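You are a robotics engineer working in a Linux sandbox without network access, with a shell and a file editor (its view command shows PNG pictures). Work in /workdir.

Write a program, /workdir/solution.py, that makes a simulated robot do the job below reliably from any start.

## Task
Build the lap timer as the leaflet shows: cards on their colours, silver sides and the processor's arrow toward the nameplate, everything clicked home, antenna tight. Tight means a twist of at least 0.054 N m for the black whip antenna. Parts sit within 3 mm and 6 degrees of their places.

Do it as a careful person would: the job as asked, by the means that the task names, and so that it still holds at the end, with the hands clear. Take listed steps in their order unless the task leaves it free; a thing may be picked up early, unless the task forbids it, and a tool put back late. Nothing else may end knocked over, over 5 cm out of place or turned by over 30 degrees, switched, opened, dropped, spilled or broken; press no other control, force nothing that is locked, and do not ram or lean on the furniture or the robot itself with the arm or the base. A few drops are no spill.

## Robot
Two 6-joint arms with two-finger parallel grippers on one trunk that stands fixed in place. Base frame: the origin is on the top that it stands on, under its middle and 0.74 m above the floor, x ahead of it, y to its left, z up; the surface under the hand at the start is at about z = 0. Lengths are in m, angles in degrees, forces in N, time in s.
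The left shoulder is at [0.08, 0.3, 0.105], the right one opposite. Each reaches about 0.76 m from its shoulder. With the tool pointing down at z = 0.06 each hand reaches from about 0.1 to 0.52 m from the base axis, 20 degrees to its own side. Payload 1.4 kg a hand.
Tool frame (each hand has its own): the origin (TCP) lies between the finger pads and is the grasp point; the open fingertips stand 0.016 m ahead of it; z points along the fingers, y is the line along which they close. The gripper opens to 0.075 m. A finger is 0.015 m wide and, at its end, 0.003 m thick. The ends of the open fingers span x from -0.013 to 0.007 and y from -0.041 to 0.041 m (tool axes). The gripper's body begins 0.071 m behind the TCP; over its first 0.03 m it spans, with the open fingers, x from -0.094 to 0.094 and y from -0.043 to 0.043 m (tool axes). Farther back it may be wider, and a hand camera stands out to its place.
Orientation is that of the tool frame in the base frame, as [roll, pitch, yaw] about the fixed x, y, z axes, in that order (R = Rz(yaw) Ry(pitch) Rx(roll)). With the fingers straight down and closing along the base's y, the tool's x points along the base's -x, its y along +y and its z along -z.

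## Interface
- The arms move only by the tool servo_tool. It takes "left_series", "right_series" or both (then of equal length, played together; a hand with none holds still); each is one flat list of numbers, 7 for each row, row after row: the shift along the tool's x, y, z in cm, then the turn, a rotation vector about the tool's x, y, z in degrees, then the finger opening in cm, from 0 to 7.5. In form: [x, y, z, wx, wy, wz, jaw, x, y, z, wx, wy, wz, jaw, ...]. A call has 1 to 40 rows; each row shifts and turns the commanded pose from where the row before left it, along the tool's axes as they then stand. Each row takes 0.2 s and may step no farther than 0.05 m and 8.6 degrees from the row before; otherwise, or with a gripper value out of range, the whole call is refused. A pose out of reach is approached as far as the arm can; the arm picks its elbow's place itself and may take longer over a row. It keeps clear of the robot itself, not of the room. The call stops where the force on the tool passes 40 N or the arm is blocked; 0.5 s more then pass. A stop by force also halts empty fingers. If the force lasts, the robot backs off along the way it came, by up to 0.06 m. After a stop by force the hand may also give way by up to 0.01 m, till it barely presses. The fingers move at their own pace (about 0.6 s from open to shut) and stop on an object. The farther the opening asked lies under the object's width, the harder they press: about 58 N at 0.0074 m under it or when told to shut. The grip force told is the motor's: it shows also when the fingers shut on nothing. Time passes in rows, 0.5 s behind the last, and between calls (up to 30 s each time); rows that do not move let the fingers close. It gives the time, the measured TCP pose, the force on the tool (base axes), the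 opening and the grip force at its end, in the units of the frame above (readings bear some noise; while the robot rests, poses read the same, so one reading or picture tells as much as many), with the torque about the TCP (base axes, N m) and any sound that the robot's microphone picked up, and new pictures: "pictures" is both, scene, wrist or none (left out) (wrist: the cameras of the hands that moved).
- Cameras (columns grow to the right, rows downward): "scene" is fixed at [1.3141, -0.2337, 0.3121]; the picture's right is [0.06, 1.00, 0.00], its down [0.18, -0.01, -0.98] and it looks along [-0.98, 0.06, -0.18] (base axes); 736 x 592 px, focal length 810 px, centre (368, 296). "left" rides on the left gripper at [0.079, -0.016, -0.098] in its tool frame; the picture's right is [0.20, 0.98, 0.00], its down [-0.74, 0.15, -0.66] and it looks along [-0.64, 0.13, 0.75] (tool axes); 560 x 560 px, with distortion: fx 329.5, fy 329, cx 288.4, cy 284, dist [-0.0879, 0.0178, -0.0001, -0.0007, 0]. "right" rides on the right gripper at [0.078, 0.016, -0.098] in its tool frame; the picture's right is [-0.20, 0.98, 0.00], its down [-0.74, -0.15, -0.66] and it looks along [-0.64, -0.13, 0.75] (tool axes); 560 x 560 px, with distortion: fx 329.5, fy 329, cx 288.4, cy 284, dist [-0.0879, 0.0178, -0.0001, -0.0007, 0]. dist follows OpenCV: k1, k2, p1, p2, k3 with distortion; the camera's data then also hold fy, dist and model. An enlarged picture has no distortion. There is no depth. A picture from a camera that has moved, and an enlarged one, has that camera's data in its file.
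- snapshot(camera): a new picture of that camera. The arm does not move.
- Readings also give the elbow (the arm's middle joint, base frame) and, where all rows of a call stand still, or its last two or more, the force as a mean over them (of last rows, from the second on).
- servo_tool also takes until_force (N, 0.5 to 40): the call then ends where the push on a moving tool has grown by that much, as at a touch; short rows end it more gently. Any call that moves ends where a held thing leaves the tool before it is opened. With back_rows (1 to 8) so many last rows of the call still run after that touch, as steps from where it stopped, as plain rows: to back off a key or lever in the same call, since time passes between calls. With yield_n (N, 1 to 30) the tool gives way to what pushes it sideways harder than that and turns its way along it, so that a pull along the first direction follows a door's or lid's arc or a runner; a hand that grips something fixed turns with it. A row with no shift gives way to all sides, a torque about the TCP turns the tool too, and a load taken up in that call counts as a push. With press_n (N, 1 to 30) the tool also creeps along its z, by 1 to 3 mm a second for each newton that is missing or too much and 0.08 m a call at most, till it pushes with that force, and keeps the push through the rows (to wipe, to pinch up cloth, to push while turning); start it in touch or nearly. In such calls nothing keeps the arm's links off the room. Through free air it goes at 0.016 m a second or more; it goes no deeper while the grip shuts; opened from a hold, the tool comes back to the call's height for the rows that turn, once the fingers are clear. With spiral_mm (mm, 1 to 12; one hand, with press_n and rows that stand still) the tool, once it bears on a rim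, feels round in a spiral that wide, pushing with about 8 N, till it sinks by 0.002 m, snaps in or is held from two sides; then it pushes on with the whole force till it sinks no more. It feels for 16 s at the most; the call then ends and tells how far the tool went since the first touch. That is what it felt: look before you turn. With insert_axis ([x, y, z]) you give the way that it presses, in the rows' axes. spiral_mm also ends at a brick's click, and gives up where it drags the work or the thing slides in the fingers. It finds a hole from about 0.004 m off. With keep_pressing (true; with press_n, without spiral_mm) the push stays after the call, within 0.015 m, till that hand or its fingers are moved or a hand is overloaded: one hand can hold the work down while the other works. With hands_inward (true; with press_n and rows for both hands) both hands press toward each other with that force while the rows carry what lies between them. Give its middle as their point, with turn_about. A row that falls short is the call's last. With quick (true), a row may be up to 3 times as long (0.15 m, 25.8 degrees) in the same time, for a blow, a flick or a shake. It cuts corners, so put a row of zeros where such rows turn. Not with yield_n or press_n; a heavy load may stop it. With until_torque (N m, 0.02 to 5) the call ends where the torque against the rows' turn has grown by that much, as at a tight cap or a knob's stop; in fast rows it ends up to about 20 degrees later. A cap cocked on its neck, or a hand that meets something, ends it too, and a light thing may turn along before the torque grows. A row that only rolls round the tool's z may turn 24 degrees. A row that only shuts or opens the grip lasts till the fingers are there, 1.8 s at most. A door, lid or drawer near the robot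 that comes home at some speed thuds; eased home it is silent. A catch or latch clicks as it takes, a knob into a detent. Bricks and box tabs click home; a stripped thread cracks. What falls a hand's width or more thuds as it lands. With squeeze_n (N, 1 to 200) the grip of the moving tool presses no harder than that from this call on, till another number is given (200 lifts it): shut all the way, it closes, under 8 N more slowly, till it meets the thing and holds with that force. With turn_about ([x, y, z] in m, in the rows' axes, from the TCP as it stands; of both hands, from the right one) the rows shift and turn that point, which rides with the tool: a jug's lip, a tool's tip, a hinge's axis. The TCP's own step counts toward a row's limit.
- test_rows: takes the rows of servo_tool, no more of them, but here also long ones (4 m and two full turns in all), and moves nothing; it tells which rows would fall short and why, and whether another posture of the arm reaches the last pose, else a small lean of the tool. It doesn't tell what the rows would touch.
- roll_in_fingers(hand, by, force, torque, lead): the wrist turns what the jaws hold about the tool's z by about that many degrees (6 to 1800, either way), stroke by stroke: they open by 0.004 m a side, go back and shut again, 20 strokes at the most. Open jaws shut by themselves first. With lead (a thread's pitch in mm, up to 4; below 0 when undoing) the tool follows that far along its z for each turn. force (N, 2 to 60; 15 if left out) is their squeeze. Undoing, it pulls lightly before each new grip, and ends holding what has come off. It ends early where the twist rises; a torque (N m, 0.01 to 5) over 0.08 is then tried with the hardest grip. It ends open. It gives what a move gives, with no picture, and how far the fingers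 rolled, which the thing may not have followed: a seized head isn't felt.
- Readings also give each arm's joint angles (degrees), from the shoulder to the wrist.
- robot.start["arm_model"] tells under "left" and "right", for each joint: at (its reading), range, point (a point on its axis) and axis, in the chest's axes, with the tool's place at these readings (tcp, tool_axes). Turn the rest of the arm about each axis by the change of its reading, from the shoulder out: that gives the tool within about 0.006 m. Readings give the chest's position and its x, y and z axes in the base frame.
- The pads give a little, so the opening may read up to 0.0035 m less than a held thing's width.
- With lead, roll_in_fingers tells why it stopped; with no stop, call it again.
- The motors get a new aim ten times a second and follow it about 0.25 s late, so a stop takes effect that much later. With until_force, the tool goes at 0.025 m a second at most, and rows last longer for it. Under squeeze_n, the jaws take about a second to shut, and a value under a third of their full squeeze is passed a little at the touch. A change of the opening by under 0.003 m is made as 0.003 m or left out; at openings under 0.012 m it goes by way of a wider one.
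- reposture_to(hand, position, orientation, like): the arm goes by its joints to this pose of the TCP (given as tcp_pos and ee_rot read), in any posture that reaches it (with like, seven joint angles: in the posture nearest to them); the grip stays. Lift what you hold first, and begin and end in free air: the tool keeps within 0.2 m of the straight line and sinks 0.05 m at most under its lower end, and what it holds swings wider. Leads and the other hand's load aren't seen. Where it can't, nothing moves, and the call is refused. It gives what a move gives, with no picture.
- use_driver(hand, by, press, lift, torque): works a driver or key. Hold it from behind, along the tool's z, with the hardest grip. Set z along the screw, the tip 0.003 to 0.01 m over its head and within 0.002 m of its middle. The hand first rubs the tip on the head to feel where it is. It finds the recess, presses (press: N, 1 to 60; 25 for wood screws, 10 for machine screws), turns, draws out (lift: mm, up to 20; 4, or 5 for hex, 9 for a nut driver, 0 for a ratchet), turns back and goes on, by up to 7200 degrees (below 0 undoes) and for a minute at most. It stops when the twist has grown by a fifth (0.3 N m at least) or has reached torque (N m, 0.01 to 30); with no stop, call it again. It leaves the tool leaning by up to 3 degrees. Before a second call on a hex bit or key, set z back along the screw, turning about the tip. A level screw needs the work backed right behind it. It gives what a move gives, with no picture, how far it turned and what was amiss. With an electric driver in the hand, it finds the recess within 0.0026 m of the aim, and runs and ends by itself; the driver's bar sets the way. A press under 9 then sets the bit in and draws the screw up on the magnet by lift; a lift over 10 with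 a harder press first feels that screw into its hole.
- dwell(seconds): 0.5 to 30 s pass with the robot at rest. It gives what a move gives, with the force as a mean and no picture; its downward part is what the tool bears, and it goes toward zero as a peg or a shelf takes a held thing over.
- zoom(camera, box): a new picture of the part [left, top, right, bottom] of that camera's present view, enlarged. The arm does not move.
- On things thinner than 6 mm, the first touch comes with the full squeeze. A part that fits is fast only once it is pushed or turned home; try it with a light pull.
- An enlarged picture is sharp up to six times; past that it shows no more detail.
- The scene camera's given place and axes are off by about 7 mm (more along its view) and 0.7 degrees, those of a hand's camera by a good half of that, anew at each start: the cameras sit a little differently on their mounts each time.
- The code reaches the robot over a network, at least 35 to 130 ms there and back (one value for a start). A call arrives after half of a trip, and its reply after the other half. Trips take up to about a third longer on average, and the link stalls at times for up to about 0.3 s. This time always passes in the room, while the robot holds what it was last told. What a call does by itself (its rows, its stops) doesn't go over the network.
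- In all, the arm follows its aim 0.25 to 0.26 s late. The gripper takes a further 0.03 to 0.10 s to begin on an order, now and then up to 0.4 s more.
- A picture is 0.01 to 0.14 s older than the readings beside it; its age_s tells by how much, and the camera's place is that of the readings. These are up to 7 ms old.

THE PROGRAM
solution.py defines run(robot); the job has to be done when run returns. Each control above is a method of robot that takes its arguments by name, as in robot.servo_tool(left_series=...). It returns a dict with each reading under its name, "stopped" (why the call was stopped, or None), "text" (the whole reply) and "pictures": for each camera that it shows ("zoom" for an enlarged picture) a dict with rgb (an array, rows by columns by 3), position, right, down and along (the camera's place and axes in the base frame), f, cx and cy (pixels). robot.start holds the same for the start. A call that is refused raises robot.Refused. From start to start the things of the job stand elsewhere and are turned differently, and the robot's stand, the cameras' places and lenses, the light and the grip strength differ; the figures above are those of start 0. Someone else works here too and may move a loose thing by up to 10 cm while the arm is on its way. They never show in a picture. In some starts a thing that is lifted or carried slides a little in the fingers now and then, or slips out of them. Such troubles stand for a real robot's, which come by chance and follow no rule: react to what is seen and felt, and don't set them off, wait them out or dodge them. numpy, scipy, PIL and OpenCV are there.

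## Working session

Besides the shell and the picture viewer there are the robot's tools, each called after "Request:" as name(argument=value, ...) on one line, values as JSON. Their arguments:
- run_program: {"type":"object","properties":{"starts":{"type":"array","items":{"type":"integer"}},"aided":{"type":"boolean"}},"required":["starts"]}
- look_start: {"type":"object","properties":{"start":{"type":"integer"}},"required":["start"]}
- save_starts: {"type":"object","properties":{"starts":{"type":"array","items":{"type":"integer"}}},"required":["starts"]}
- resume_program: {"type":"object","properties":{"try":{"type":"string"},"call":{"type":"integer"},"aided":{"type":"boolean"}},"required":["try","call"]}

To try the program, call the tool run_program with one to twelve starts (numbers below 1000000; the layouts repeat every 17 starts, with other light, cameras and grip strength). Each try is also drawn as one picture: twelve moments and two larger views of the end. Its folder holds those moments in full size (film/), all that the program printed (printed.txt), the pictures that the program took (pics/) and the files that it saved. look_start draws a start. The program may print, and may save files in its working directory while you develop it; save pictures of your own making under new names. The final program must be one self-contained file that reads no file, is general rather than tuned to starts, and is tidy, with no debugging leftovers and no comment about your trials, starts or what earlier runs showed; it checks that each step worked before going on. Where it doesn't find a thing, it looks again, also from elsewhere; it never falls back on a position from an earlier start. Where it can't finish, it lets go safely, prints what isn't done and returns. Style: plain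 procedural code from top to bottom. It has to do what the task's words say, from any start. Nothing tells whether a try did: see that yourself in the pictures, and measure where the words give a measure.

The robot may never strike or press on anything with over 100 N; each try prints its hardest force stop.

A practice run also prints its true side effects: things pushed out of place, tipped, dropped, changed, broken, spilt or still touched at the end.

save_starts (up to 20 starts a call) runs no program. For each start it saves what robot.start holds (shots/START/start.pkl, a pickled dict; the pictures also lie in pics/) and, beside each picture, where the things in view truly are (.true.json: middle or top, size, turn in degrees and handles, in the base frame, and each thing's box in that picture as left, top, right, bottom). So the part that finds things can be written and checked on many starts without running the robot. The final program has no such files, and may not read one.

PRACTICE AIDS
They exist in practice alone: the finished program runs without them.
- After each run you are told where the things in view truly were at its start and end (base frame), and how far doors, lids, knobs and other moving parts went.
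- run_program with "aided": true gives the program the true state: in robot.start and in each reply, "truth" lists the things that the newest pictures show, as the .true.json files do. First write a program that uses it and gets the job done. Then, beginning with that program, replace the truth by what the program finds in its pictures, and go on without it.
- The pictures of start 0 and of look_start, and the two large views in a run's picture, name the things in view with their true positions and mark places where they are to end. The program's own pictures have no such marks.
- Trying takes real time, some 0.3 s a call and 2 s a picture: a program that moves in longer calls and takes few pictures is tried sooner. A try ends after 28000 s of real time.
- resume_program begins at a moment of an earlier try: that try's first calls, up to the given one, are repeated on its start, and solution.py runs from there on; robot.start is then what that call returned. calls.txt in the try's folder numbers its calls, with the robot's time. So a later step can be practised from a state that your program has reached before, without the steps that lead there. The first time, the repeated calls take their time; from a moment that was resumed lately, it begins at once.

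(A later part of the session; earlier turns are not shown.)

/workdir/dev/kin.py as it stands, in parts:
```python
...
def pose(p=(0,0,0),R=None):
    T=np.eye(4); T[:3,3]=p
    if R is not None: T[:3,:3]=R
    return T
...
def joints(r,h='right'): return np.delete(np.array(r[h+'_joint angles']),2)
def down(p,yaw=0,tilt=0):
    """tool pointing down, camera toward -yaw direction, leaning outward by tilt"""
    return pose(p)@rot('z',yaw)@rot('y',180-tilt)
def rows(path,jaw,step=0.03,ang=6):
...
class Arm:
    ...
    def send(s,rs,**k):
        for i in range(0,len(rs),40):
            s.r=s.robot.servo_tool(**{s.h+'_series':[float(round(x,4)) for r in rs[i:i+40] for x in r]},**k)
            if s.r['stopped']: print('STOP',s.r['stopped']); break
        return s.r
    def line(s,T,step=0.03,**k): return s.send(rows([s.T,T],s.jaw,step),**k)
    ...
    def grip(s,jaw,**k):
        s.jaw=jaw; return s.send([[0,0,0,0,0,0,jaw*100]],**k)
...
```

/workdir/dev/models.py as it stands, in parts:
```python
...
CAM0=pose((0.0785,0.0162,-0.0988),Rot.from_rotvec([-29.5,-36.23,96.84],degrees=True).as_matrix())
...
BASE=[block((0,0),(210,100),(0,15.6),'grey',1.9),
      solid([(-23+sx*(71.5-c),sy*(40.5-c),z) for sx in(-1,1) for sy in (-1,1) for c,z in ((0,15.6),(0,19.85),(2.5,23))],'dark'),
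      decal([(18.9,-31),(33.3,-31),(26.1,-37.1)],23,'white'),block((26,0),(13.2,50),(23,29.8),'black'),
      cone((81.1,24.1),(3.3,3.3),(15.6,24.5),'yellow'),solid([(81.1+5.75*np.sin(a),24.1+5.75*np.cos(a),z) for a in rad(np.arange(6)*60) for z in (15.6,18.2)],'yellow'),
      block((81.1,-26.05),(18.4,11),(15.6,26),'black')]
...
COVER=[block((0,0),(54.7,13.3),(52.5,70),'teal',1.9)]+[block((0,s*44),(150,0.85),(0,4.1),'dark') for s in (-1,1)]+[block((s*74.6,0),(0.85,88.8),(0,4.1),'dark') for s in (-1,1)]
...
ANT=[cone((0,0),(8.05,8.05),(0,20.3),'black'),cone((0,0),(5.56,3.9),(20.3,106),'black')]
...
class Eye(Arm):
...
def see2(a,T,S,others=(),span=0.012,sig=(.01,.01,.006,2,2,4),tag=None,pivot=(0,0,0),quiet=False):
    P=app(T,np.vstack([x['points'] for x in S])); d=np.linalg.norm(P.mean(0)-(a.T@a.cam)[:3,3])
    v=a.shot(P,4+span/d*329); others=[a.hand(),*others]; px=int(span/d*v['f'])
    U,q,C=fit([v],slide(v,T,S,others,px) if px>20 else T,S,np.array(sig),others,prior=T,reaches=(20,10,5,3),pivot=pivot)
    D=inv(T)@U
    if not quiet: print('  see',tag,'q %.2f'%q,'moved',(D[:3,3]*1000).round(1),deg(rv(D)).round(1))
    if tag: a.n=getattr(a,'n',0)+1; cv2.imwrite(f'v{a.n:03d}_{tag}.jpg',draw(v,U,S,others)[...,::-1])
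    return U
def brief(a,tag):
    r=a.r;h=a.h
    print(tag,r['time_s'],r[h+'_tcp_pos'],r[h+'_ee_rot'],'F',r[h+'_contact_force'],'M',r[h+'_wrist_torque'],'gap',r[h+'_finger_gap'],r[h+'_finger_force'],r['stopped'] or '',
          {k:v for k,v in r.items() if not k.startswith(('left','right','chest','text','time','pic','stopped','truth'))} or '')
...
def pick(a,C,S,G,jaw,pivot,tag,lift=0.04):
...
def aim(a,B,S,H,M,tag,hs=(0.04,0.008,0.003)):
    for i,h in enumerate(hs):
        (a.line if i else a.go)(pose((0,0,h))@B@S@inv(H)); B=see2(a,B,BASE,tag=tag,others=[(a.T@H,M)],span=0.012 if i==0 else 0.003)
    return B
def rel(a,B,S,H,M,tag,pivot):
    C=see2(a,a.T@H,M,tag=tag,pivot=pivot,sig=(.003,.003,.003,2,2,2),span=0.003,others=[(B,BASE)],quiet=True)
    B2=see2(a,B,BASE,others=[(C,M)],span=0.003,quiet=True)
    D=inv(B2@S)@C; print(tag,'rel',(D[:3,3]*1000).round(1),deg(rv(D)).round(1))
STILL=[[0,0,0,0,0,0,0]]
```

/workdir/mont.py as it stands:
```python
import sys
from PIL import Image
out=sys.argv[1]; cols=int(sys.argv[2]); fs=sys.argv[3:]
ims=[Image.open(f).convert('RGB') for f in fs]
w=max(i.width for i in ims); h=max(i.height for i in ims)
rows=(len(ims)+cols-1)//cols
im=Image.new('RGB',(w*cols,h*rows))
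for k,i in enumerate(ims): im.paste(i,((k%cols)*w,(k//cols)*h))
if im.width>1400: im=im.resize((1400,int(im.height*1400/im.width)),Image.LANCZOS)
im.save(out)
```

```bash
cd /workdir/runs/015*; head -38 printed.txt | cut -c1-200
```

```text
handeye 0.6580645161290323 [-3.11   2.76   1.225] [ 0.092  0.017 -0.075]
gripped 9.3 [0.4848, -0.0775, 0.0427] [177.3, 11.4, 179.0] F [5.8, 3.3, 1.2] M [-0.25, 0.25, 0.06] gap 0.0138 57.9  
  see base q 0.75 moved [-0.9  0.   0.3] [-0.1 -0.1 -0. ]
drag 12.8 [0.4826, -0.1443, 0.0446] [171.2, 12.8, 175.0] F [10.2, 6.7, 0.4] M [0.02, 0.08, 0.08] gap 0.0142 58.0  
  lag [ 6.031 31.749  1.9  ] [-6.207 -1.343 -0.64 ]
  see held q 0.78 moved [-2.7  0.9  1.7] [ 1.3  6.2 -0.5]
  B [ 0.482 -0.167  0.003] [ 1.03  -3.147 86.2  ]
drag 15.9 [0.4802, -0.2292, 0.0458] [170.8, 12.4, 160.1] F [7.2, 6.0, -1.5] M [-0.06, 0.09, 0.11] gap 0.0139 57.2  
  lag [12.485 28.071  3.1  ] [-6.626 -0.933 -0.701]
  see held q 0.81 moved [-3.1  1.1  0.4] [ 1.   6.9 -0.3]
  B [ 0.473 -0.251  0.002] [ 0.498 -2.886 71.496]
drag 19.6 [0.4621, -0.2786, 0.0457] [172.0, 12.7, 120.6] F [9.6, 0.8, 1.7] M [-0.02, 0.03, 0.34] gap 0.0139 57.8  
  lag [21.58   8.947  3.   ] [-5.532 -1.193 -1.206]
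  see held q 0.72 moved [-2.7  1.7 -0.2] [3.  5.7 0.2]
  B [ 0.443 -0.291  0.002] [ 1.181 -2.236 32.466]
drag 22.7 [0.404, -0.3081, 0.0456] [170.9, 11.2, 89.1] F [5.7, 0.1, -1.4] M [-0.16, -0.27, 0.24] gap 0.0137 58.2  
  lag [30.003  1.376  2.9  ] [-6.324  0.16   0.398]
  see held q 0.61 moved [-3.1  2.1  0.5] [2.2 6.3 0.7]
  B [ 0.381 -0.307  0.002] [ 1.09  -2.936  1.578]
relaxed 24.4 [0.4052, -0.3074, 0.0459] [170.3, 11.1, 89.1] F [-1.4, -0.2, 0.0] M [0.01, -0.17, 0.07] gap 0.0136 57.7  
open 25.4 [0.4054, -0.307, 0.0456] [170.5, 11.1, 89.2] F [-1.6, 0.9, -0.4] M [-0.03, -0.02, -0.04] gap 0.0346 0.0  
  see base q 0.79 moved [ 3.1  2.  -0.4] [ 0.5  0.9 -0.9]
  B [ 0.385 -0.305  0.002] [ 1.55  -1.977  0.705]
  see part q 0.60 moved [-4.  12.   2.4] [ 1.4  0.1 -4.5]
  see part q 0.94 moved [ 0.4 -0.  -0. ] [1.6 0.4 3. ]
  see part q 0.77 moved [ 0.3 -1.9 -0.1] [-0.  -0.3 -0. ]
grip 36.7 [0.2644, -0.0212, 0.0563] [177.0, -0.5, -175.4] F [0.4, -0.7, 0.0] M [-0.04, -0.02, -0.05] gap 0.008 58.4  
up 38.7 [0.2656, -0.0211, 0.1001] [177.0, -0.5, -175.4] F [-0.5, -1.5, -2.3] M [0.04, -0.01, 0.01] gap 0.008 58.1  
  see held q 0.77 moved [-0.3 -0.3  1. ] [-0.3 -0.5  0.2]
H [-0.609 -0.125 -2.72 ] [-0.32  -0.764  0.019]
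  see base q 0.83 moved [-0.1  3.  -3.7] [ 0.  -0.   0.1]
  see base q 0.87 moved [-0.2 -0.7 -0.4] [-0.3 -0.  -0.1]
  see base q 0.89 moved [-0.3 -0.5  0.4] [-0.2 -0.1 -0. ]
before rel [-0.   0.2  0.7] [-0.4 -0.7  0.1]
press 47.9 [0.4626, -0.3294, 0.0703] [178.6, 1.2, -179.3] F [5.5, -0.8, 4.9] M [0.02, 0.05, -0.02] gap 0.008 58.3  
press rel [ 0.1  0.2 -2.6] [-0.5 -1.2  0.3]
press 51.0 [0.4621, -0.3291, 0.0674] [178.7, 1.8, -179.2] F [5.6, -0.6, 9.8] M [0.07, 0.11, 0.02] gap 0.008 58.1  
press rel [-0.4  0.3 -3.9] [-0.7 -1.5  0.2]
```

```bash
cd /workdir; cat > solution.py <<'EOF'
import sys; sys.path.insert(0,'/workdir/dev')
from models import *
np.set_printoptions(precision=3,suppress=True,linewidth=200)
def run(robot):
    a=Eye(robot,jaw=0); a.cam=pose((0.00311,-0.00276,-0.001225))@CAM0
    a.send(STILL); 
    B=pose((0.385,-0.305,0.002))@exp(rad([1.55,-2,0.7])); S=pose((0.0811,0.0241,0.0245))
    B=see2(a,B,BASE,tag='base',others=[(a.T@inv(down((0,0,0.066))),ANT)])
    def look():
        global Bn
        Bn=see2(a,B,BASE,tag='base',span=0.006,others=[(B@S,ANT)],quiet=True); C=see2(a,Bn@S@pose((0,0,-0.002)),ANT,tag='ant',span=0.004,others=[(Bn,BASE)],sig=(.001,.001,.004,2,2,.01),quiet=True)
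        print('  ant',(inv(Bn)@C)[:3,3]*1000,deg(rv(inv(Bn)@C)),'tcp',(inv(Bn)@a.T)[:3,3]*1000)
    look()
    for i in range(5):
        a.r=robot.roll_in_fingers(hand='right',by=360,lead=1,torque=0.07); brief(a,'roll'); print([l for l in a.r['text'].split('\n') if not l.startswith(('left','right','chest','time'))]); look()
EOF
```

```text
(no output)
```

Request:
resume_program(try="015_start0", call=82, aided=true)

```text
start 0: the program ran to its end; ended at 266 s after 19 calls; force stops 0; side effects: none; picture: runs/016_start0/film.png
truly, at the start (base frame, m): timer base middle [0.485, -0.108, 0.015], turned 91.0 degrees; red receiver card middle [0.234, -0.11, 0.025], turned -2.0 degrees; blue receiver card middle [0.334, -0.113, 0.025], turned -2.0 degrees; green receiver card middle [0.284, -0.111, 0.025], turned -2.0 degrees; yellow receiver card middle [0.184, -0.108, 0.025], turned -2.0 degrees; purple processor board middle [0.33, -0.183, 0.01], turned -152.0 degrees; clear cover middle [0.678, -0.165, 0.035], turned 176.0 degrees; orange log stick middle [0.269, -0.028, 0.03], turned 6.0 degrees; black whip antenna middle [0.207, -0.035, 0.059], turned 96.0 degrees; leaflet middle [0.461, 0.162, 0.133], turned 6.0 degrees; receiver stand middle [0.259, -0.11, 0.007], turned -2.0 degrees; small parts stand middle [0.274, -0.027, 0.009], turned 6.0 degrees
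truly, at the end (base frame, m): timer base middle [0.381, -0.307, 0.015], turned 2.0 degrees; red receiver card middle [0.234, -0.11, 0.025], turned -2.0 degrees; blue receiver card middle [0.334, -0.113, 0.025], turned -2.0 degrees; green receiver card middle [0.284, -0.111, 0.025], turned -2.0 degrees; yellow receiver card middle [0.184, -0.108, 0.025], turned -2.0 degrees; purple processor board middle [0.33, -0.183, 0.01], turned -152.0 degrees; clear cover middle [0.678, -0.165, 0.035], turned 176.0 degrees; orange log stick middle [0.462, -0.33, 0.04], turned 2.0 degrees; black whip antenna middle [0.461, -0.28, 0.075], turned 27.0 degrees; leaflet middle [0.461, 0.162, 0.133], turned 6.0 degrees; receiver stand middle [0.259, -0.11, 0.007], turned -2.0 degrees; small parts stand middle [0.274, -0.027, 0.009], turned 6.0 degrees
  see base q 0.81 moved [-1.2  1.6 -3.4] [-0.3 -0.1  0. ]
  ant [81.226 24.215 22.87 ] [-0.451 -0.323  0.   ] tcp [79.312 26.356 90.361]
roll 117.7 [0.4615, -0.2773, 0.0915] [177.9, -3.3, 65.8] F [0.7, -0.3, 1.5] M [0.0, -0.02, 0.03] gap 0.0088 36.8 the arm has no room for the strokes {'fingers rolled': 28.0, 'strokes': 3}
['fingers rolled: 28.0', 'strokes: 3', 'stopped: the arm has no room for the strokes']
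  ant [82.092 23.872 23.407] [ 0.671 -0.064 -0.   ] tcp [83.285 26.553 90.516]
roll 193.6 [0.4616, -0.2809, 0.0762] [179.0, -3.7, 58.4] F [-0.4, 0.5, 0.5] M [0.02, 0.04, -0.01] gap 0.075 0.1  {'fingers rolled': 3.0, 'strokes': 3}
['fingers rolled: 3.0', 'strokes: 3']
  ant [81.324 24.351 23.986] [-1.029  1.221  0.   ] tcp [81.194 24.29  73.207]
roll 226.0 [0.4593, -0.2858, 0.0705] [179.1, -3.6, 57.7] F [0.5, 0.5, 0.4] M [-0.06, 0.03, -0.01] gap 0.0094 33.8 the arm has no room for the strokes {'fingers rolled': 3.0, 'strokes': 3}
['fingers rolled: 3.0', 'strokes: 3', 'stopped: the arm has no room for the strokes']
  ant [82.288 23.556 22.927] [ 0.085 -0.156  0.   ] tcp [81.    21.41  70.829]
roll 263.2 [0.4562, -0.2922, 0.0646] [179.5, -3.7, 56.5] F [1.0, -0.5, 0.0] M [0.0, -0.04, 0.01] gap 0.0 35.0 the grip shut on nothing {'fingers rolled': 2.0, 'strokes': 2}
['fingers rolled: 2.0', 'strokes: 2', 'stopped: the grip shut on nothing']
  ant [81.167 23.992 22.553] [ 0.478  0.829 -0.   ] tcp [76.752 13.796 64.874]
roll 265.8 [0.4562, -0.2922, 0.0646] [179.5, -3.7, 56.5] F [0.0, -0.5, -0.1] M [-0.03, 0.03, 0.02] gap 0.0 35.3 the jaws are shut, and hold nothing {'fingers rolled': 0.0, 'strokes': 0}
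['fingers rolled: 0.0', 'strokes: 0', 'stopped: the jaws are shut, and hold nothing']
  ant [81.132 24.038 22.84 ] [ 0.402  0.645 -0.   ] tcp [76.636 13.945 64.577]
```

```bash
cd /workdir/runs/016*; cat printed.txt | cut -c1-500; ls; python3 /workdir/mont.py /workdir/pics/a.png 4 v002*.jpg v003*.jpg v005*.jpg v007*.jpg v009*.jpg v011*.jpg v012*.jpg v013*.jpg
```

```text
  see base q 0.81 moved [-1.2  1.6 -3.4] [-0.3 -0.1  0. ]
  ant [81.226 24.215 22.87 ] [-0.451 -0.323  0.   ] tcp [79.312 26.356 90.361]
roll 117.7 [0.4615, -0.2773, 0.0915] [177.9, -3.3, 65.8] F [0.7, -0.3, 1.5] M [0.0, -0.02, 0.03] gap 0.0088 36.8 the arm has no room for the strokes {'fingers rolled': 28.0, 'strokes': 3}
['fingers rolled: 28.0', 'strokes: 3', 'stopped: the arm has no room for the strokes']
  ant [82.092 23.872 23.407] [ 0.671 -0.064 -0.   ] tcp [83.285 26.553 90.516]
roll 193.6 [0.4616, -0.2809, 0.0762] [179.0, -3.7, 58.4] F [-0.4, 0.5, 0.5] M [0.02, 0.04, -0.01] gap 0.075 0.1  {'fingers rolled': 3.0, 'strokes': 3}
['fingers rolled: 3.0', 'strokes: 3']
  ant [81.324 24.351 23.986] [-1.029  1.221  0.   ] tcp [81.194 24.29  73.207]
roll 226.0 [0.4593, -0.2858, 0.0705] [179.1, -3.6, 57.7] F [0.5, 0.5, 0.4] M [-0.06, 0.03, -0.01] gap 0.0094 33.8 the arm has no room for the strokes {'fingers rolled': 3.0, 'strokes': 3}
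['fingers rolled: 3.0', 'strokes: 3', 'stopped: the arm has no room for the strokes']
  ant [82.288 23.556 22.927] [ 0.085 -0.156  0.   ] tcp [81.    21.41  70.829]
roll 263.2 [0.4562, -0.2922, 0.0646] [179.5, -3.7, 56.5] F [1.0, -0.5, 0.0] M [0.0, -0.04, 0.01] gap 0.0 35.0 the grip shut on nothing {'fingers rolled': 2.0, 'strokes': 2}
['fingers rolled: 2.0', 'strokes: 2', 'stopped: the grip shut on nothing']
  ant [81.167 23.992 22.553] [ 0.478  0.829 -0.   ] tcp [76.752 13.796 64.874]
roll 265.8 [0.4562, -0.2922, 0.0646] [179.5, -3.7, 56.5] F [0.0, -0.5, -0.1] M [-0.03, 0.03, 0.02] gap 0.0 35.3 the jaws are shut, and hold nothing {'fingers rolled': 0.0, 'strokes': 0}
['fingers rolled: 0.0', 'strokes: 0', 'stopped: the jaws are shut, and hold nothing']
  ant [81.132 24.038 22.84 ] [ 0.402  0.645 -0.   ] tcp [76.636 13.945 64.577]
calls.txt
film
film.png
pics
printed.txt
solution.py
v001_base.jpg
v002_base.jpg
v003_ant.jpg
v004_base.jpg
v005_ant.jpg
v006_base.jpg
v007_ant.jpg
v008_base.jpg
v009_ant.jpg
v010_base.jpg
v011_ant.jpg
v012_base.jpg
v013_ant.jpg
```

```bash
cd /workdir; sed -n 8,22p runs/015*/calls.txt | tr '\n' ';'; cat > solution.py <<'EOF'
import sys; sys.path.insert(0,'/workdir/dev')
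from models import *
np.set_printoptions(precision=3,suppress=True,linewidth=200)
def run(robot):
    a=Eye(robot,jaw=0); a.cam=pose((0.00311,-0.00276,-0.001225))@CAM0
    a.send(rows([a.T,pose((-0.12,0,0))@a.T],0,0.008)); a.send(rows([a.T,pose((0.03,0,0))@a.T],0,0.008)); a.grip(0.035); a.line(pose((0,0,0.06))@a.T); brief(a,'open')
    B=see2(a,pose((0.265,-0.305,0.002))@exp(rad([1.55,-2,0.7])),BASE,tag='base',span=0.015)
    C=pose((0.200,-0.026,0.009))@rot('z',20); S=pose((0.0811,0.0241,0.0245))@rot('z',0); pv=(0,0,0.07); M=ANT
    G=down((0,0,0.066),0)
    a.jaw=0.04
    a.go(C@G@pose((0.03,0,-0.055)))
    H=pick(a,C,M,G,0.04,pv,'ant',lift=0.02)
    B=aim(a,B,S,H,M,'base',hs=(0.015,0.006,0.003)); rel(a,B,S,H,M,'before',pv)
    a.send(STILL*10,press_n=3); brief(a,'press'); rel(a,B,S,H,M,'press',pv)
    def look():
        Bn=see2(a,B,BASE,tag='base',span=0.006,others=[(B@S,ANT)],quiet=True); C=see2(a,Bn@S@pose((0,0,-0.002)),ANT,tag='ant',span=0.004,others=[(Bn,BASE)],sig=(.001,.001,.004,2,2,.01),quiet=True)
        print('  ant',(inv(Bn)@C)[:3,3]*1000,deg(rv(inv(Bn)@C)),'tcp',(inv(Bn)@a.T)[:3,3]*1000,joints(a.r))
    look()
    for i in range(3):
        a.r=robot.roll_in_fingers(hand='right',by=720,lead=1,torque=0.07); brief(a,'roll'); look()
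EOF
```

```text
8 7.3 s servo_tool;9 8.1 s servo_tool;10 9.3 s servo_tool;11 9.4 s zoom;12 12.8 s servo_tool;13 12.9 s zoom;14 15.9 s servo_tool;15 16.0 s zoom;16 19.6 s servo_tool;17 19.7 s zoom;18 22.7 s servo_tool;19 22.8 s zoom;20 24.4 s servo_tool;21 25.4 s servo_tool;22 26.5 s servo_tool;
```

Request:
resume_program(try="015_start0", call=18, aided=true)

```text
start 0: the program ran to its end; ended at 200 s after 42 calls; force stops 0; side effects: none; picture: runs/017_start0/film.png
truly, at the start (base frame, m): timer base middle [0.485, -0.108, 0.015], turned 91.0 degrees; red receiver card middle [0.234, -0.11, 0.025], turned -2.0 degrees; blue receiver card middle [0.334, -0.113, 0.025], turned -2.0 degrees; green receiver card middle [0.284, -0.111, 0.025], turned -2.0 degrees; yellow receiver card middle [0.184, -0.108, 0.025], turned -2.0 degrees; purple processor board middle [0.33, -0.183, 0.01], turned -152.0 degrees; clear cover middle [0.678, -0.165, 0.035], turned 176.0 degrees; orange log stick middle [0.269, -0.028, 0.03], turned 6.0 degrees; black whip antenna middle [0.207, -0.035, 0.059], turned 96.0 degrees; leaflet middle [0.461, 0.162, 0.133], turned 6.0 degrees; receiver stand middle [0.259, -0.11, 0.007], turned -2.0 degrees; small parts stand middle [0.274, -0.027, 0.009], turned 6.0 degrees
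truly, at the end (base frame, m): timer base middle [0.245, -0.306, 0.015], turned 1.0 degrees; red receiver card middle [0.234, -0.11, 0.025], turned -2.0 degrees; blue receiver card middle [0.334, -0.113, 0.025], turned -2.0 degrees; green receiver card middle [0.284, -0.133, 0.01], turned -2.0 degrees; yellow receiver card middle [0.184, -0.108, 0.025], turned -2.0 degrees; purple processor board middle [0.33, -0.183, 0.01], turned -152.0 degrees; clear cover middle [0.678, -0.165, 0.035], turned 176.0 degrees; orange log stick middle [0.269, -0.028, 0.03], turned 6.0 degrees; black whip antenna middle [0.326, -0.281, 0.075], turned -20.0 degrees; leaflet middle [0.461, 0.162, 0.133], turned 6.0 degrees; receiver stand middle [0.259, -0.11, 0.007], turned -2.0 degrees; small parts stand middle [0.274, -0.027, 0.009], turned 6.0 degrees
open 29.9 [0.2831, -0.3057, 0.1115] [177.2, 10.6, 89.5] F [-1.1, -0.9, -2.3] M [0.04, -0.05, -0.01] gap 0.0346 0.0  
  see base q 0.80 moved [-15.9   3.7  -1.1] [-0.4  0.4 -0.9]
  see ant q 0.89 moved [ 1.5  3.5 -2.5] [ 2.7 -0.6 -0.5]
  see ant q 0.76 moved [ 0.2 -0.8  0.8] [ 0.2 -0.1  0.3]
  see ant q 0.68 moved [-0.6 -0.3  0.6] [-0.2 -0.1 -0.4]
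grip 40.5 [0.201, -0.0268, 0.0736] [177.1, 0.8, -160.6] F [0.3, 0.6, -0.2] M [0.0, 0.05, 0.03] gap 0.0087 57.8  
up 42.5 [0.2007, -0.0275, 0.1052] [177.2, 0.6, -160.5] F [-1.3, -1.1, -1.1] M [0.06, 0.0, 0.03] gap 0.0087 58.0  
  see held q 0.72 moved [ 0.3 -0.5 -0.8] [-0.3 -0.   0.1]
H [0.178 0.341 0.575] [-0.469  0.052  0.165]
  see base q 0.91 moved [-1.8  3.  -3.9] [ 0.5 -0.1 -0.1]
  see base q 0.88 moved [-0.4 -0.8  0.1] [-0.1  0.   0.1]
  see base q 0.89 moved [0.1 1.6 0.1] [ 0.2 -0.1  0.2]
before rel [-0.1 -0.4  3.2] [-0.1 -0.6 -0.2]
press 52.0 [0.3257, -0.2772, 0.0876] [177.8, 2.0, 179.6] F [1.5, -0.4, 4.7] M [-0.01, -0.03, -0.02] gap 0.0086 58.4  
press rel [ 0.  -0.1 -1.9] [-0.1 -1.  -0.2]
  ant [80.865 24.105 23.161] [-0.059 -1.251  0.   ] tcp [81.355 23.74  88.099] [  3.1   7.  105.4  65.5  87.9   3.5]
roll 139.1 [0.3268, -0.2829, 0.083] [-179.4, -3.2, 55.8] F [0.2, 1.5, -0.1] M [0.02, -0.04, -0.04] gap 0.0748 0.1  {'fingers rolled': 106.0, 'strokes': 4}
  ant [82.42  23.929 27.836] [-1.     0.887  0.   ] tcp [82.262 22.371 86.397] [ -6.6  -6.3 120.8  64.6  86.9 117.6]
roll 196.8 [0.3217, -0.2917, 0.0824] [-178.4, -2.9, 53.5] F [-1.0, 0.0, -0.2] M [0.0, 0.0, -0.03] gap 0.0 0.0 the grip shut on nothing {'fingers rolled': 0.0, 'strokes': 0}
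  ant [81.756 23.887 22.356] [ 0.578  0.963 -0.   ] tcp [77.596 13.235 83.103] [ -8.9  -6.7 121.2  65.5  86.7 117.5]
roll 199.4 [0.3217, -0.2917, 0.0824] [-178.4, -2.9, 53.5] F [-0.6, -0.3, 0.3] M [-0.01, 0.02, 0.0] gap 0.0 0.0 the jaws are shut, and hold nothing {'fingers rolled': 0.0, 'strokes': 0}
  ant [81.746 23.742 22.613] [ 0.649  0.964 -0.   ] tcp [77.654 13.056 83.232] [ -8.9  -6.7 121.2  65.5  86.7 117.5]
```

```bash
cd /workdir/runs/017*; cat printed.txt | cut -c1-300|head -12; tail -12 calls.txt | tr '\n' ';'
```

```text
open 29.9 [0.2831, -0.3057, 0.1115] [177.2, 10.6, 89.5] F [-1.1, -0.9, -2.3] M [0.04, -0.05, -0.01] gap 0.0346 0.0  
  see base q 0.80 moved [-15.9   3.7  -1.1] [-0.4  0.4 -0.9]
  see ant q 0.89 moved [ 1.5  3.5 -2.5] [ 2.7 -0.6 -0.5]
  see ant q 0.76 moved [ 0.2 -0.8  0.8] [ 0.2 -0.1  0.3]
  see ant q 0.68 moved [-0.6 -0.3  0.6] [-0.2 -0.1 -0.4]
grip 40.5 [0.201, -0.0268, 0.0736] [177.1, 0.8, -160.6] F [0.3, 0.6, -0.2] M [0.0, 0.05, 0.03] gap 0.0087 57.8  
up 42.5 [0.2007, -0.0275, 0.1052] [177.2, 0.6, -160.5] F [-1.3, -1.1, -1.1] M [0.06, 0.0, 0.03] gap 0.0087 58.0  
  see held q 0.72 moved [ 0.3 -0.5 -0.8] [-0.3 -0.   0.1]
H [0.178 0.341 0.575] [-0.469  0.052  0.165]
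  see base q 0.91 moved [-1.8  3.  -3.9] [ 0.5 -0.1 -0.1]
  see base q 0.88 moved [-0.4 -0.8  0.1] [-0.1  0.   0.1]
  see base q 0.89 moved [0.1 1.6 0.1] [ 0.2 -0.1  0.2]
49 52.3 s zoom;50 52.5 s zoom;51 52.8 s zoom;52 139.1 s roll_in_fingers;53 139.2 s zoom;54 139.5 s zoom;55 196.8 s roll_in_fingers;56 196.9 s zoom;57 197.2 s zoom;58 199.4 s roll_in_fingers;59 199.5 s zoom;60 199.8 s zoom;
```

```bash
cd /workdir; sed -n 44,49p runs/017*/calls.txt | tr '\n' ';'; cat > solution.py <<'EOF'
import sys; sys.path.insert(0,'/workdir/dev')
from models import *
np.set_printoptions(precision=2,suppress=True,linewidth=200)
def run(robot):
    a=Eye(robot,jaw=0); a.cam=pose((0.00311,-0.00276,-0.001225))@CAM0
    B=pose((0.247,-0.301,0.0))@exp(rad([1.6,-1.8,0.2])); S=pose((0.0811,0.0241,0.0245))
    def look(span=0.008):
        nonlocal B
        B=see2(a,B,BASE,tag='base',span=span,others=[(B@S,ANT)],quiet=True); C=see2(a,B@S@pose((0,0,-0.003)),ANT,tag='ant',span=0.004,others=[(B,BASE)],sig=(.0005,.0005,.004,2,2,.01),quiet=True)
        print('  ant',(inv(B)@C)[:3,3]*1000,deg(rv(inv(B)@C))[:2],'tcp',(inv(B)@a.T)[:3,3]*1000,joints(a.r)[5])
    look()
    for k in range(10):
        log=[]; sq=15 if k<8 else 200
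        while joints(a.r)[5]<75:
            a.send([[0,0,0,0,0,10,0]]*4,press_n=3,squeeze_n=sq); log.append((round(a.r['right_wrist_torque'][2],2),round(float(a.T[2,3])*1000,1),a.r.get('heard','')))
            if a.r['stopped']: break
        print(k,a.r['time_s'],log,a.r['right_finger_force']); look()
        a.grip(0.03); a.send([[0,0,0,0,0,-15,3]]*12); look(0.012)
        yaw=deg(np.arctan2(*(-(inv(B)@a.T)[1::-1,0])))
        a.line(B@down((0.0811,0.0241,0.085),yaw)); a.grip(0,squeeze_n=15 if k<7 else 200)
EOF
```

```text
44 48.7 s zoom;45 49.0 s zoom;46 49.2 s zoom;47 52.0 s servo_tool;48 52.1 s zoom;49 52.3 s zoom;
```

Request:
resume_program(try="017_start0", call=49, aided=true)

```text
start 0: the program ran to its end; ended at 190 s after 125 calls; force stops 0; side effects: lt antenna is still touched; picture: runs/018_start0/film.png
truly, at the start (base frame, m): timer base middle [0.485, -0.108, 0.015], turned 91.0 degrees; red receiver card middle [0.234, -0.11, 0.025], turned -2.0 degrees; blue receiver card middle [0.334, -0.113, 0.025], turned -2.0 degrees; green receiver card middle [0.284, -0.111, 0.025], turned -2.0 degrees; yellow receiver card middle [0.184, -0.108, 0.025], turned -2.0 degrees; purple processor board middle [0.33, -0.183, 0.01], turned -152.0 degrees; clear cover middle [0.678, -0.165, 0.035], turned 176.0 degrees; orange log stick middle [0.269, -0.028, 0.03], turned 6.0 degrees; black whip antenna middle [0.207, -0.035, 0.059], turned 96.0 degrees; leaflet middle [0.461, 0.162, 0.133], turned 6.0 degrees; receiver stand middle [0.259, -0.11, 0.007], turned -2.0 degrees; small parts stand middle [0.274, -0.027, 0.009], turned 6.0 degrees
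truly, at the end (base frame, m): timer base middle [0.242, -0.296, 0.015], turned -5.0 degrees; red receiver card middle [0.234, -0.11, 0.025], turned -2.0 degrees; blue receiver card middle [0.334, -0.113, 0.025], turned -2.0 degrees; green receiver card middle [0.284, -0.133, 0.01], turned -2.0 degrees; yellow receiver card middle [0.184, -0.108, 0.025], turned -2.0 degrees; purple processor board middle [0.33, -0.183, 0.01], turned -152.0 degrees; clear cover middle [0.678, -0.165, 0.035], turned 176.0 degrees; orange log stick middle [0.269, -0.028, 0.03], turned 6.0 degrees; black whip antenna middle [0.325, -0.279, 0.072], turned 69.0 degrees; leaflet middle [0.461, 0.162, 0.133], turned 6.0 degrees; receiver stand middle [0.259, -0.11, 0.007], turned -2.0 degrees; small parts stand middle [0.274, -0.027, 0.009], turned 6.0 degrees; hex driver middle [0.126, 0.48, 0.009], turned -179.0 degrees; hex driver middle [0.126, 0.52, 0.009], turned 180.0 degrees; hex driver middle [0.126, 0.56, 0.009], turned 180.0 degrees
  ant [80.96 24.01 22.93] [-0.08 -1.16] tcp [81.37 23.71 88.03] 3.5
0 57.1 [(0.07, 88.2, ''), (0.09, 89.7, ''), (0.06, 90.4, '')] 17.3
  ant [81.41 23.79 21.8 ] [0.24 0.25] tcp [82.35 24.47 91.26] 115.3
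  ant [80.93 23.81 23.41] [ 1.21 -1.19] tcp [83.27 24.81 84.25] -48.2
1 70.9 [(0.09, 83.4, ''), (0.09, 84.3, ''), (0.08, 85.9, ''), (0.02, 86.6, '')] 38.5
  ant [81.28 24.15 22.44] [-0.32  0.11] tcp [80.66 23.24 85.22] 94.2
  ant [81.14 23.89 22.37] [ 0.91 -0.47] tcp [81.12 24.97 79.85] -66.5
2 86.0 [(0.1, 82.7, ''), (0.07, 83.0, ''), (0.07, 84.3, ''), (0.1, 85.7, ''), (0.09, 86.5, '')] 37.8
  ant [81.43 23.8  22.73] [ 0.66 -0.04] tcp [82.19 24.25 87.53] 114.8
  ant [81.05 23.85 22.87] [ 1.24 -1.24] tcp [81.18 23.1  80.27] -48.3
3 99.7 [(0.06, 80.9, ''), (0.07, 81.8, ''), (0.04, 82.9, ''), (0.05, 83.8, '')] 9.3
  ant [81.33 24.16 21.61] [-0.23  0.15] tcp [81.06 24.14 82.4 ] 94.2
  ant [81.16 23.89 21.76] [ 0.97 -0.51] tcp [81.2  24.42 76.79] -66.5
4 114.8 [(0.05, 83.1, ''), (0.08, 83.7, ''), (0.09, 84.8, ''), (0.1, 86.1, ''), (0.09, 86.8, '')] 37.6
  ant [81.36 23.84 22.37] [0.38 0.2 ] tcp [82.66 24.76 88.17] 114.8
  ant [81.1  23.99 21.93] [ 1.39 -1.28] tcp [81.48 23.92 79.98] -48.5
5 128.4 [(0.09, 83.5, ''), (0.1, 84.6, ''), (0.07, 85.7, ''), (0.1, 86.6, '')] 9.9
  ant [81.31 24.19 20.97] [-0.17  0.07] tcp [81.02 24.66 85.26] 94.3
  ant [81.13 23.94 20.88] [ 0.78 -0.4 ] tcp [82.03 23.69 79.89] -66.4
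6 143.5 [(0.06, 82.0, ''), (0.06, 82.4, ''), (0.05, 83.5, ''), (0.07, 84.9, ''), (0.06, 85.7, '')] 38.2
  ant [81.34 23.86 22.08] [0.13 0.23] tcp [82.53 24.93 87.1 ] 115.3
  ant [81.06 23.92 21.33] [ 1.43 -1.29] tcp [80.55 22.6  79.49] -48.6
7 157.1 [(0.05, 83.1, ''), (0.06, 83.9, ''), (0.1, 85.1, ''), (0.03, 86.3, '')] 38.8
  ant [81.3  24.13 20.18] [-0.16  0.15] tcp [80.92 23.76 84.75] 94.6
  ant [81.09 23.85 20.59] [ 1.06 -0.52] tcp [81.76 24.94 79.78] -66.2
STOP stopped in row 4 (right hand): the held thing left the tool; the commanded pose is now the measured one
8 171.1 [(0.09, 81.8, ''), (0.19, 82.0, ''), (0.36, 83.5, ''), (0.49, 84.9, ''), (0.0, 82.3, '')] 44.4
  ant [81.57 24.06 20.27] [-0.27  0.71] tcp [75.77 12.78 80.67] 104.4
  ant [81.14 23.68 20.48] [ 1.18 -0.78] tcp [81.64 11.85 84.63] -57.4
9 183.6 [(0.32, 83.0, ''), (0.55, 83.7, ''), (0.4, 85.1, ''), (0.55, 86.8, '')] 58.2
  ant [81.25 24.23 19.89] [-0.44 -0.17] tcp [78.85 34.86 85.02] 82.8
  ant [81.28 23.83 20.62] [ 0.98 -0.28] tcp [79.3  26.75 78.32] -74.9
```

```bash
cd /workdir/runs/018*; cat printed.txt | cut -c1-300|head -14
```

```text
  ant [80.96 24.01 22.93] [-0.08 -1.16] tcp [81.37 23.71 88.03] 3.5
0 57.1 [(0.07, 88.2, ''), (0.09, 89.7, ''), (0.06, 90.4, '')] 17.3
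  ant [81.41 23.79 21.8 ] [0.24 0.25] tcp [82.35 24.47 91.26] 115.3
  ant [80.93 23.81 23.41] [ 1.21 -1.19] tcp [83.27 24.81 84.25] -48.2
1 70.9 [(0.09, 83.4, ''), (0.09, 84.3, ''), (0.08, 85.9, ''), (0.02, 86.6, '')] 38.5
  ant [81.28 24.15 22.44] [-0.32  0.11] tcp [80.66 23.24 85.22] 94.2
  ant [81.14 23.89 22.37] [ 0.91 -0.47] tcp [81.12 24.97 79.85] -66.5
2 86.0 [(0.1, 82.7, ''), (0.07, 83.0, ''), (0.07, 84.3, ''), (0.1, 85.7, ''), (0.09, 86.5, '')] 37.8
  ant [81.43 23.8  22.73] [ 0.66 -0.04] tcp [82.19 24.25 87.53] 114.8
  ant [81.05 23.85 22.87] [ 1.24 -1.24] tcp [81.18 23.1  80.27] -48.3
3 99.7 [(0.06, 80.9, ''), (0.07, 81.8, ''), (0.04, 82.9, ''), (0.05, 83.8, '')] 9.3
  ant [81.33 24.16 21.61] [-0.23  0.15] tcp [81.06 24.14 82.4 ] 94.2
  ant [81.16 23.89 21.76] [ 0.97 -0.51] tcp [81.2  24.42 76.79] -66.5
4 114.8 [(0.05, 83.1, ''), (0.08, 83.7, ''), (0.09, 84.8, ''), (0.1, 86.1, ''), (0.09, 86.8, '')] 37.6
```

```bash
cd /workdir; cat > solution.py <<'EOF'
import sys; sys.path.insert(0,'/workdir/dev')
from models import *
np.set_printoptions(precision=2,suppress=True,linewidth=200)
def run(robot):
    a=Eye(robot,jaw=0.035); a.cam=pose((0.00311,-0.00276,-0.001225))@CAM0
    B=pose((0.385,-0.305,0.002))@exp(rad([1.55,-2,0.7])); S=pose((-0.023,0,0.0156)); M=COVER; pv=(0,0,0.06)
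    C=pose((0.675,-0.160,0.0))@rot('z',-4); G=down((-0.004,0,0.066),0,45)
    print(ik(B@S@G),ik(pose((0,0,0.05))@B@S@G))
    a.go(down((0.45,-0.25,0.13),0,30))
    H=pick(a,C,M,G,0.04,pv,'cover',lift=0.04)
    B=aim(a,B,S,H,M,'base',hs=(0.045,0.02,0.012)); rel(a,B,S,H,M,'before',pv)
    for i in range(5):
        a.line(pose((0,0,-0.004))@a.T); brief(a,'down'); rel(a,B,S,H,M,'down',pv)
    a.grip(0.04); a.line(a.T@pose((0,0,-0.035))); a.jaw=0
    P=lambda z: B@S@down((0,0,z+0.016),0)
    a.go(P(0.09)); B=see2(a,B,BASE,tag='base'); C=see2(a,B@S,COVER,tag='cover',others=[(B,BASE)]); print('cover',(inv(B)@C)[:3,3]*1000,deg(rv(inv(B)@C)))
    a.line(P(0.076))
    for n in (3,10,17,24,30):
        a.send(STILL*10,press_n=n); brief(a,'press'); B=see2(a,B,BASE,tag='base',span=0.004,quiet=True); C=see2(a,B@S,COVER,tag='cover',others=[(B,BASE)],span=0.004,quiet=True); print('cover',(inv(B)@C)[:3,3]*1000,deg(rv(inv(B)@C)),'tip',app(inv(B)@a.T,(0,0,0.016))*1000)
        if 'heard' in a.r: break
    a.send(STILL*8,press_n=1); a.line(P(0.1))
EOF
```

```text
(no output)
```

Request:
resume_program(try="015_start0", call=22, aided=true)

```text
start 0: the program ran to its end; ended at 83 s after 62 calls; force stops 0; side effects: none; picture: runs/019_start0/film.png
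truly, at the start (base frame, m): timer base middle [0.485, -0.108, 0.015], turned 91.0 degrees; red receiver card middle [0.234, -0.11, 0.025], turned -2.0 degrees; blue receiver card middle [0.334, -0.113, 0.025], turned -2.0 degrees; green receiver card middle [0.284, -0.111, 0.025], turned -2.0 degrees; yellow receiver card middle [0.184, -0.108, 0.025], turned -2.0 degrees; purple processor board middle [0.33, -0.183, 0.01], turned -152.0 degrees; clear cover middle [0.678, -0.165, 0.035], turned 176.0 degrees; orange log stick middle [0.269, -0.028, 0.03], turned 6.0 degrees; black whip antenna middle [0.207, -0.035, 0.059], turned 96.0 degrees; leaflet middle [0.461, 0.162, 0.133], turned 6.0 degrees; receiver stand middle [0.259, -0.11, 0.007], turned -2.0 degrees; small parts stand middle [0.274, -0.027, 0.009], turned 6.0 degrees
truly, at the end (base frame, m): timer base middle [0.38, -0.307, 0.015], turned 2.0 degrees; red receiver card middle [0.234, -0.11, 0.025], turned -2.0 degrees; blue receiver card middle [0.334, -0.113, 0.025], turned -2.0 degrees; green receiver card middle [0.284, -0.111, 0.025], turned -2.0 degrees; yellow receiver card middle [0.184, -0.108, 0.025], turned -2.0 degrees; purple processor board middle [0.33, -0.183, 0.01], turned -152.0 degrees; clear cover middle [0.363, -0.308, 0.055], turned -178.0 degrees; orange log stick middle [0.269, -0.028, 0.03], turned 6.0 degrees; black whip antenna middle [0.207, -0.035, 0.059], turned 96.0 degrees; leaflet middle [0.461, 0.162, 0.133], turned 6.0 degrees; receiver stand middle [0.259, -0.11, 0.007], turned -2.0 degrees; small parts stand middle [0.274, -0.027, 0.009], turned 6.0 degrees
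-0.1 -0.2  0. ]
  see cover q 0.60 moved [ 1.1 -1.5  0.3] [0.1 0.1 0.1]
grip 38.4 [0.6782, -0.1659, 0.0761] [176.3, 47.5, 173.1] F [-3.3, -0.9, 0.1] M [0.03, -0.14, -0.06] gap 0.0134 58.0  
up 40.8 [0.6704, -0.1668, 0.1103] [177.9, 44.4, 174.4] F [-4.7, -0.1, -1.1] M [0.05, -0.1, -0.03] gap 0.0131 57.6  
  see held q 0.93 moved [ 1.9  0.7 -7.4] [-0.1 -0.9 -0.5]
H [ 1.79 -0.16  8.67] [-0.02 -0.23 -0.24]
  see base q 0.73 moved [0.4 3.1 5.6] [-0.2 -0.2  1.5]
  see base q 0.74 moved [-0.8  0.5 -0.3] [0.2 0.1 0.3]
  see base q 0.78 moved [-0.5 -0.9  0.1] [ 0.3 -0.1 -0. ]
before rel [ 1.6  0.3 10.5] [-0.5 -0.3  0. ]
down 51.1 [0.357, -0.3057, 0.1057] [178.2, 47.3, -178.5] F [1.9, 0.3, 1.7] M [0.07, 0.26, -0.01] gap 0.013 57.7  
down rel [2.8 0.2 9. ] [-0.4 -0.5  0.1]
down 52.4 [0.3575, -0.3058, 0.1052] [178.2, 47.5, -178.5] F [-0.3, -0.2, 5.1] M [0.12, 0.52, 0.05] gap 0.013 57.8  
down rel [3.5 0.4 8.7] [-0.2 -0.4  0.2]
down 53.7 [0.3583, -0.3056, 0.1042] [178.3, 48.0, -178.4] F [-0.6, -1.1, 6.0] M [0.0, 0.75, 0.06] gap 0.0131 57.6  
down rel [3.8 0.5 7.9] [-0.   0.1  0.3]
down 55.0 [0.3593, -0.3059, 0.1029] [178.3, 48.4, -178.4] F [-1.9, -0.7, 6.3] M [0.04, 0.81, 0.03] gap 0.0131 58.1  
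down rel [3.7 0.5 6.9] [-0.   1.   0.2]
down 56.3 [0.3608, -0.3055, 0.1012] [178.4, 49.0, -178.3] F [-4.1, -1.8, 7.6] M [0.0, 0.92, 0.04] gap 0.0131 58.1  
down rel [3.8 0.5 5.5] [-0.   2.   0.3]
  see base q 0.67 moved [ 0.7 -0.1 -6.4] [-0.7 -0.1 -1.6]
  see cover q 0.48 moved [3.5 3.8 1.5] [3.6 0.1 0. ]
cover [-19.53   3.83  17.06] [3.61 0.11 0.02]
press 66.7 [0.358, -0.3046, 0.1052] [178.8, 2.0, -178.9] F [4.9, -0.7, 5.9] M [0.04, 0.12, 0.01] gap 0.0 43.7  
cover [-19.92   0.41  21.44] [0.14 2.33 0.07] tip [-22.08   1.    89.69]
press 69.9 [0.3579, -0.3046, 0.1048] [178.8, 2.9, -178.9] F [3.5, -0.6, 10.4] M [-0.01, 0.22, 0.02] gap 0.0 43.7  
cover [-19.23  -0.37  23.68] [-0.53  0.96 -0.24] tip [-22.11   0.9   89.85]
press 73.1 [0.358, -0.3044, 0.104] [179.0, 3.8, -178.9] F [4.0, -0.4, 17.8] M [0.01, 0.21, 0.04] gap 0.0 43.6  
cover [-19.23  -0.37  23.58] [-0.59  0.96 -0.26] tip [-22.11   0.95  89.92]
press 76.3 [0.3576, -0.3041, 0.1034] [179.1, 4.9, -178.9] F [0.6, -0.1, 23.8] M [-0.05, 0.21, 0.02] gap 0.0 43.9  
cover [-19.27  -0.27  23.58] [-0.53  0.97 -0.29] tip [-22.17   1.    89.99]
press 79.5 [0.3561, -0.3044, 0.0993] [179.2, 5.1, -178.9] F [0.1, 0.6, 29.2] M [-0.05, 0.28, 0.02] gap 0.0 43.3  
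cover [-19.44  -0.45  24.05] [-0.72  1.58 -0.28] tip [-22.19   0.97  90.09]
```

```bash
cd /workdir/runs/019*; cat printed.txt | cut -c1-200|head -18; ls *.jpg | tr '\n' ' '
```

```text
[ -3.54 -25.57 144.15  14.54  85.83  -1.79] [ -3.54 -27.55 133.68  26.98  85.83  -1.79]
  see cover q 0.56 moved [4.6 1.2 8.6] [ 2.6 -1.7 -0.1]
  see cover q 0.49 moved [ 1.4 -2.9  0.2] [-0.1 -0.2  0. ]
  see cover q 0.60 moved [ 1.1 -1.5  0.3] [0.1 0.1 0.1]
grip 38.4 [0.6782, -0.1659, 0.0761] [176.3, 47.5, 173.1] F [-3.3, -0.9, 0.1] M [0.03, -0.14, -0.06] gap 0.0134 58.0  
up 40.8 [0.6704, -0.1668, 0.1103] [177.9, 44.4, 174.4] F [-4.7, -0.1, -1.1] M [0.05, -0.1, -0.03] gap 0.0131 57.6  
  see held q 0.93 moved [ 1.9  0.7 -7.4] [-0.1 -0.9 -0.5]
H [ 1.79 -0.16  8.67] [-0.02 -0.23 -0.24]
  see base q 0.73 moved [0.4 3.1 5.6] [-0.2 -0.2  1.5]
  see base q 0.74 moved [-0.8  0.5 -0.3] [0.2 0.1 0.3]
  see base q 0.78 moved [-0.5 -0.9  0.1] [ 0.3 -0.1 -0. ]
before rel [ 1.6  0.3 10.5] [-0.5 -0.3  0. ]
down 51.1 [0.357, -0.3057, 0.1057] [178.2, 47.3, -178.5] F [1.9, 0.3, 1.7] M [0.07, 0.26, -0.01] gap 0.013 57.7  
down rel [2.8 0.2 9. ] [-0.4 -0.5  0.1]
down 52.4 [0.3575, -0.3058, 0.1052] [178.2, 47.5, -178.5] F [-0.3, -0.2, 5.1] M [0.12, 0.52, 0.05] gap 0.013 57.8  
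down rel [3.5 0.4 8.7] [-0.2 -0.4  0.2]
down 53.7 [0.3583, -0.3056, 0.1042] [178.3, 48.0, -178.4] F [-0.6, -1.1, 6.0] M [0.0, 0.75, 0.06] gap 0.0131 57.6  
down rel [3.8 0.5 7.9] [-0.   0.1  0.3]
v001_cover.jpg v002_cover.jpg v003_cover.jpg v004_held.jpg v005_base.jpg v006_base.jpg v007_base.jpg v008_before.jpg v009_down.jpg v010_down.jpg v011_down.jpg v012_down.jpg v013_down.jpg v014_base.jpg v015_cover.jpg v016_base.jpg v017_cover.jpg v018_base.jpg v019_cover.jpg v020_base.jpg v021_cover.jpg v022_base.jpg v023_cover.jpg v024_base.jpg v025_cover.jpg 
```

```bash
cd /workdir/runs/019*; python3 /workdir/mont.py /workdir/pics/a.png 3 v002*.jpg v004*.jpg v008*.jpg v013*.jpg v015*.jpg v019*.jpg
```

```text
(no output)
```

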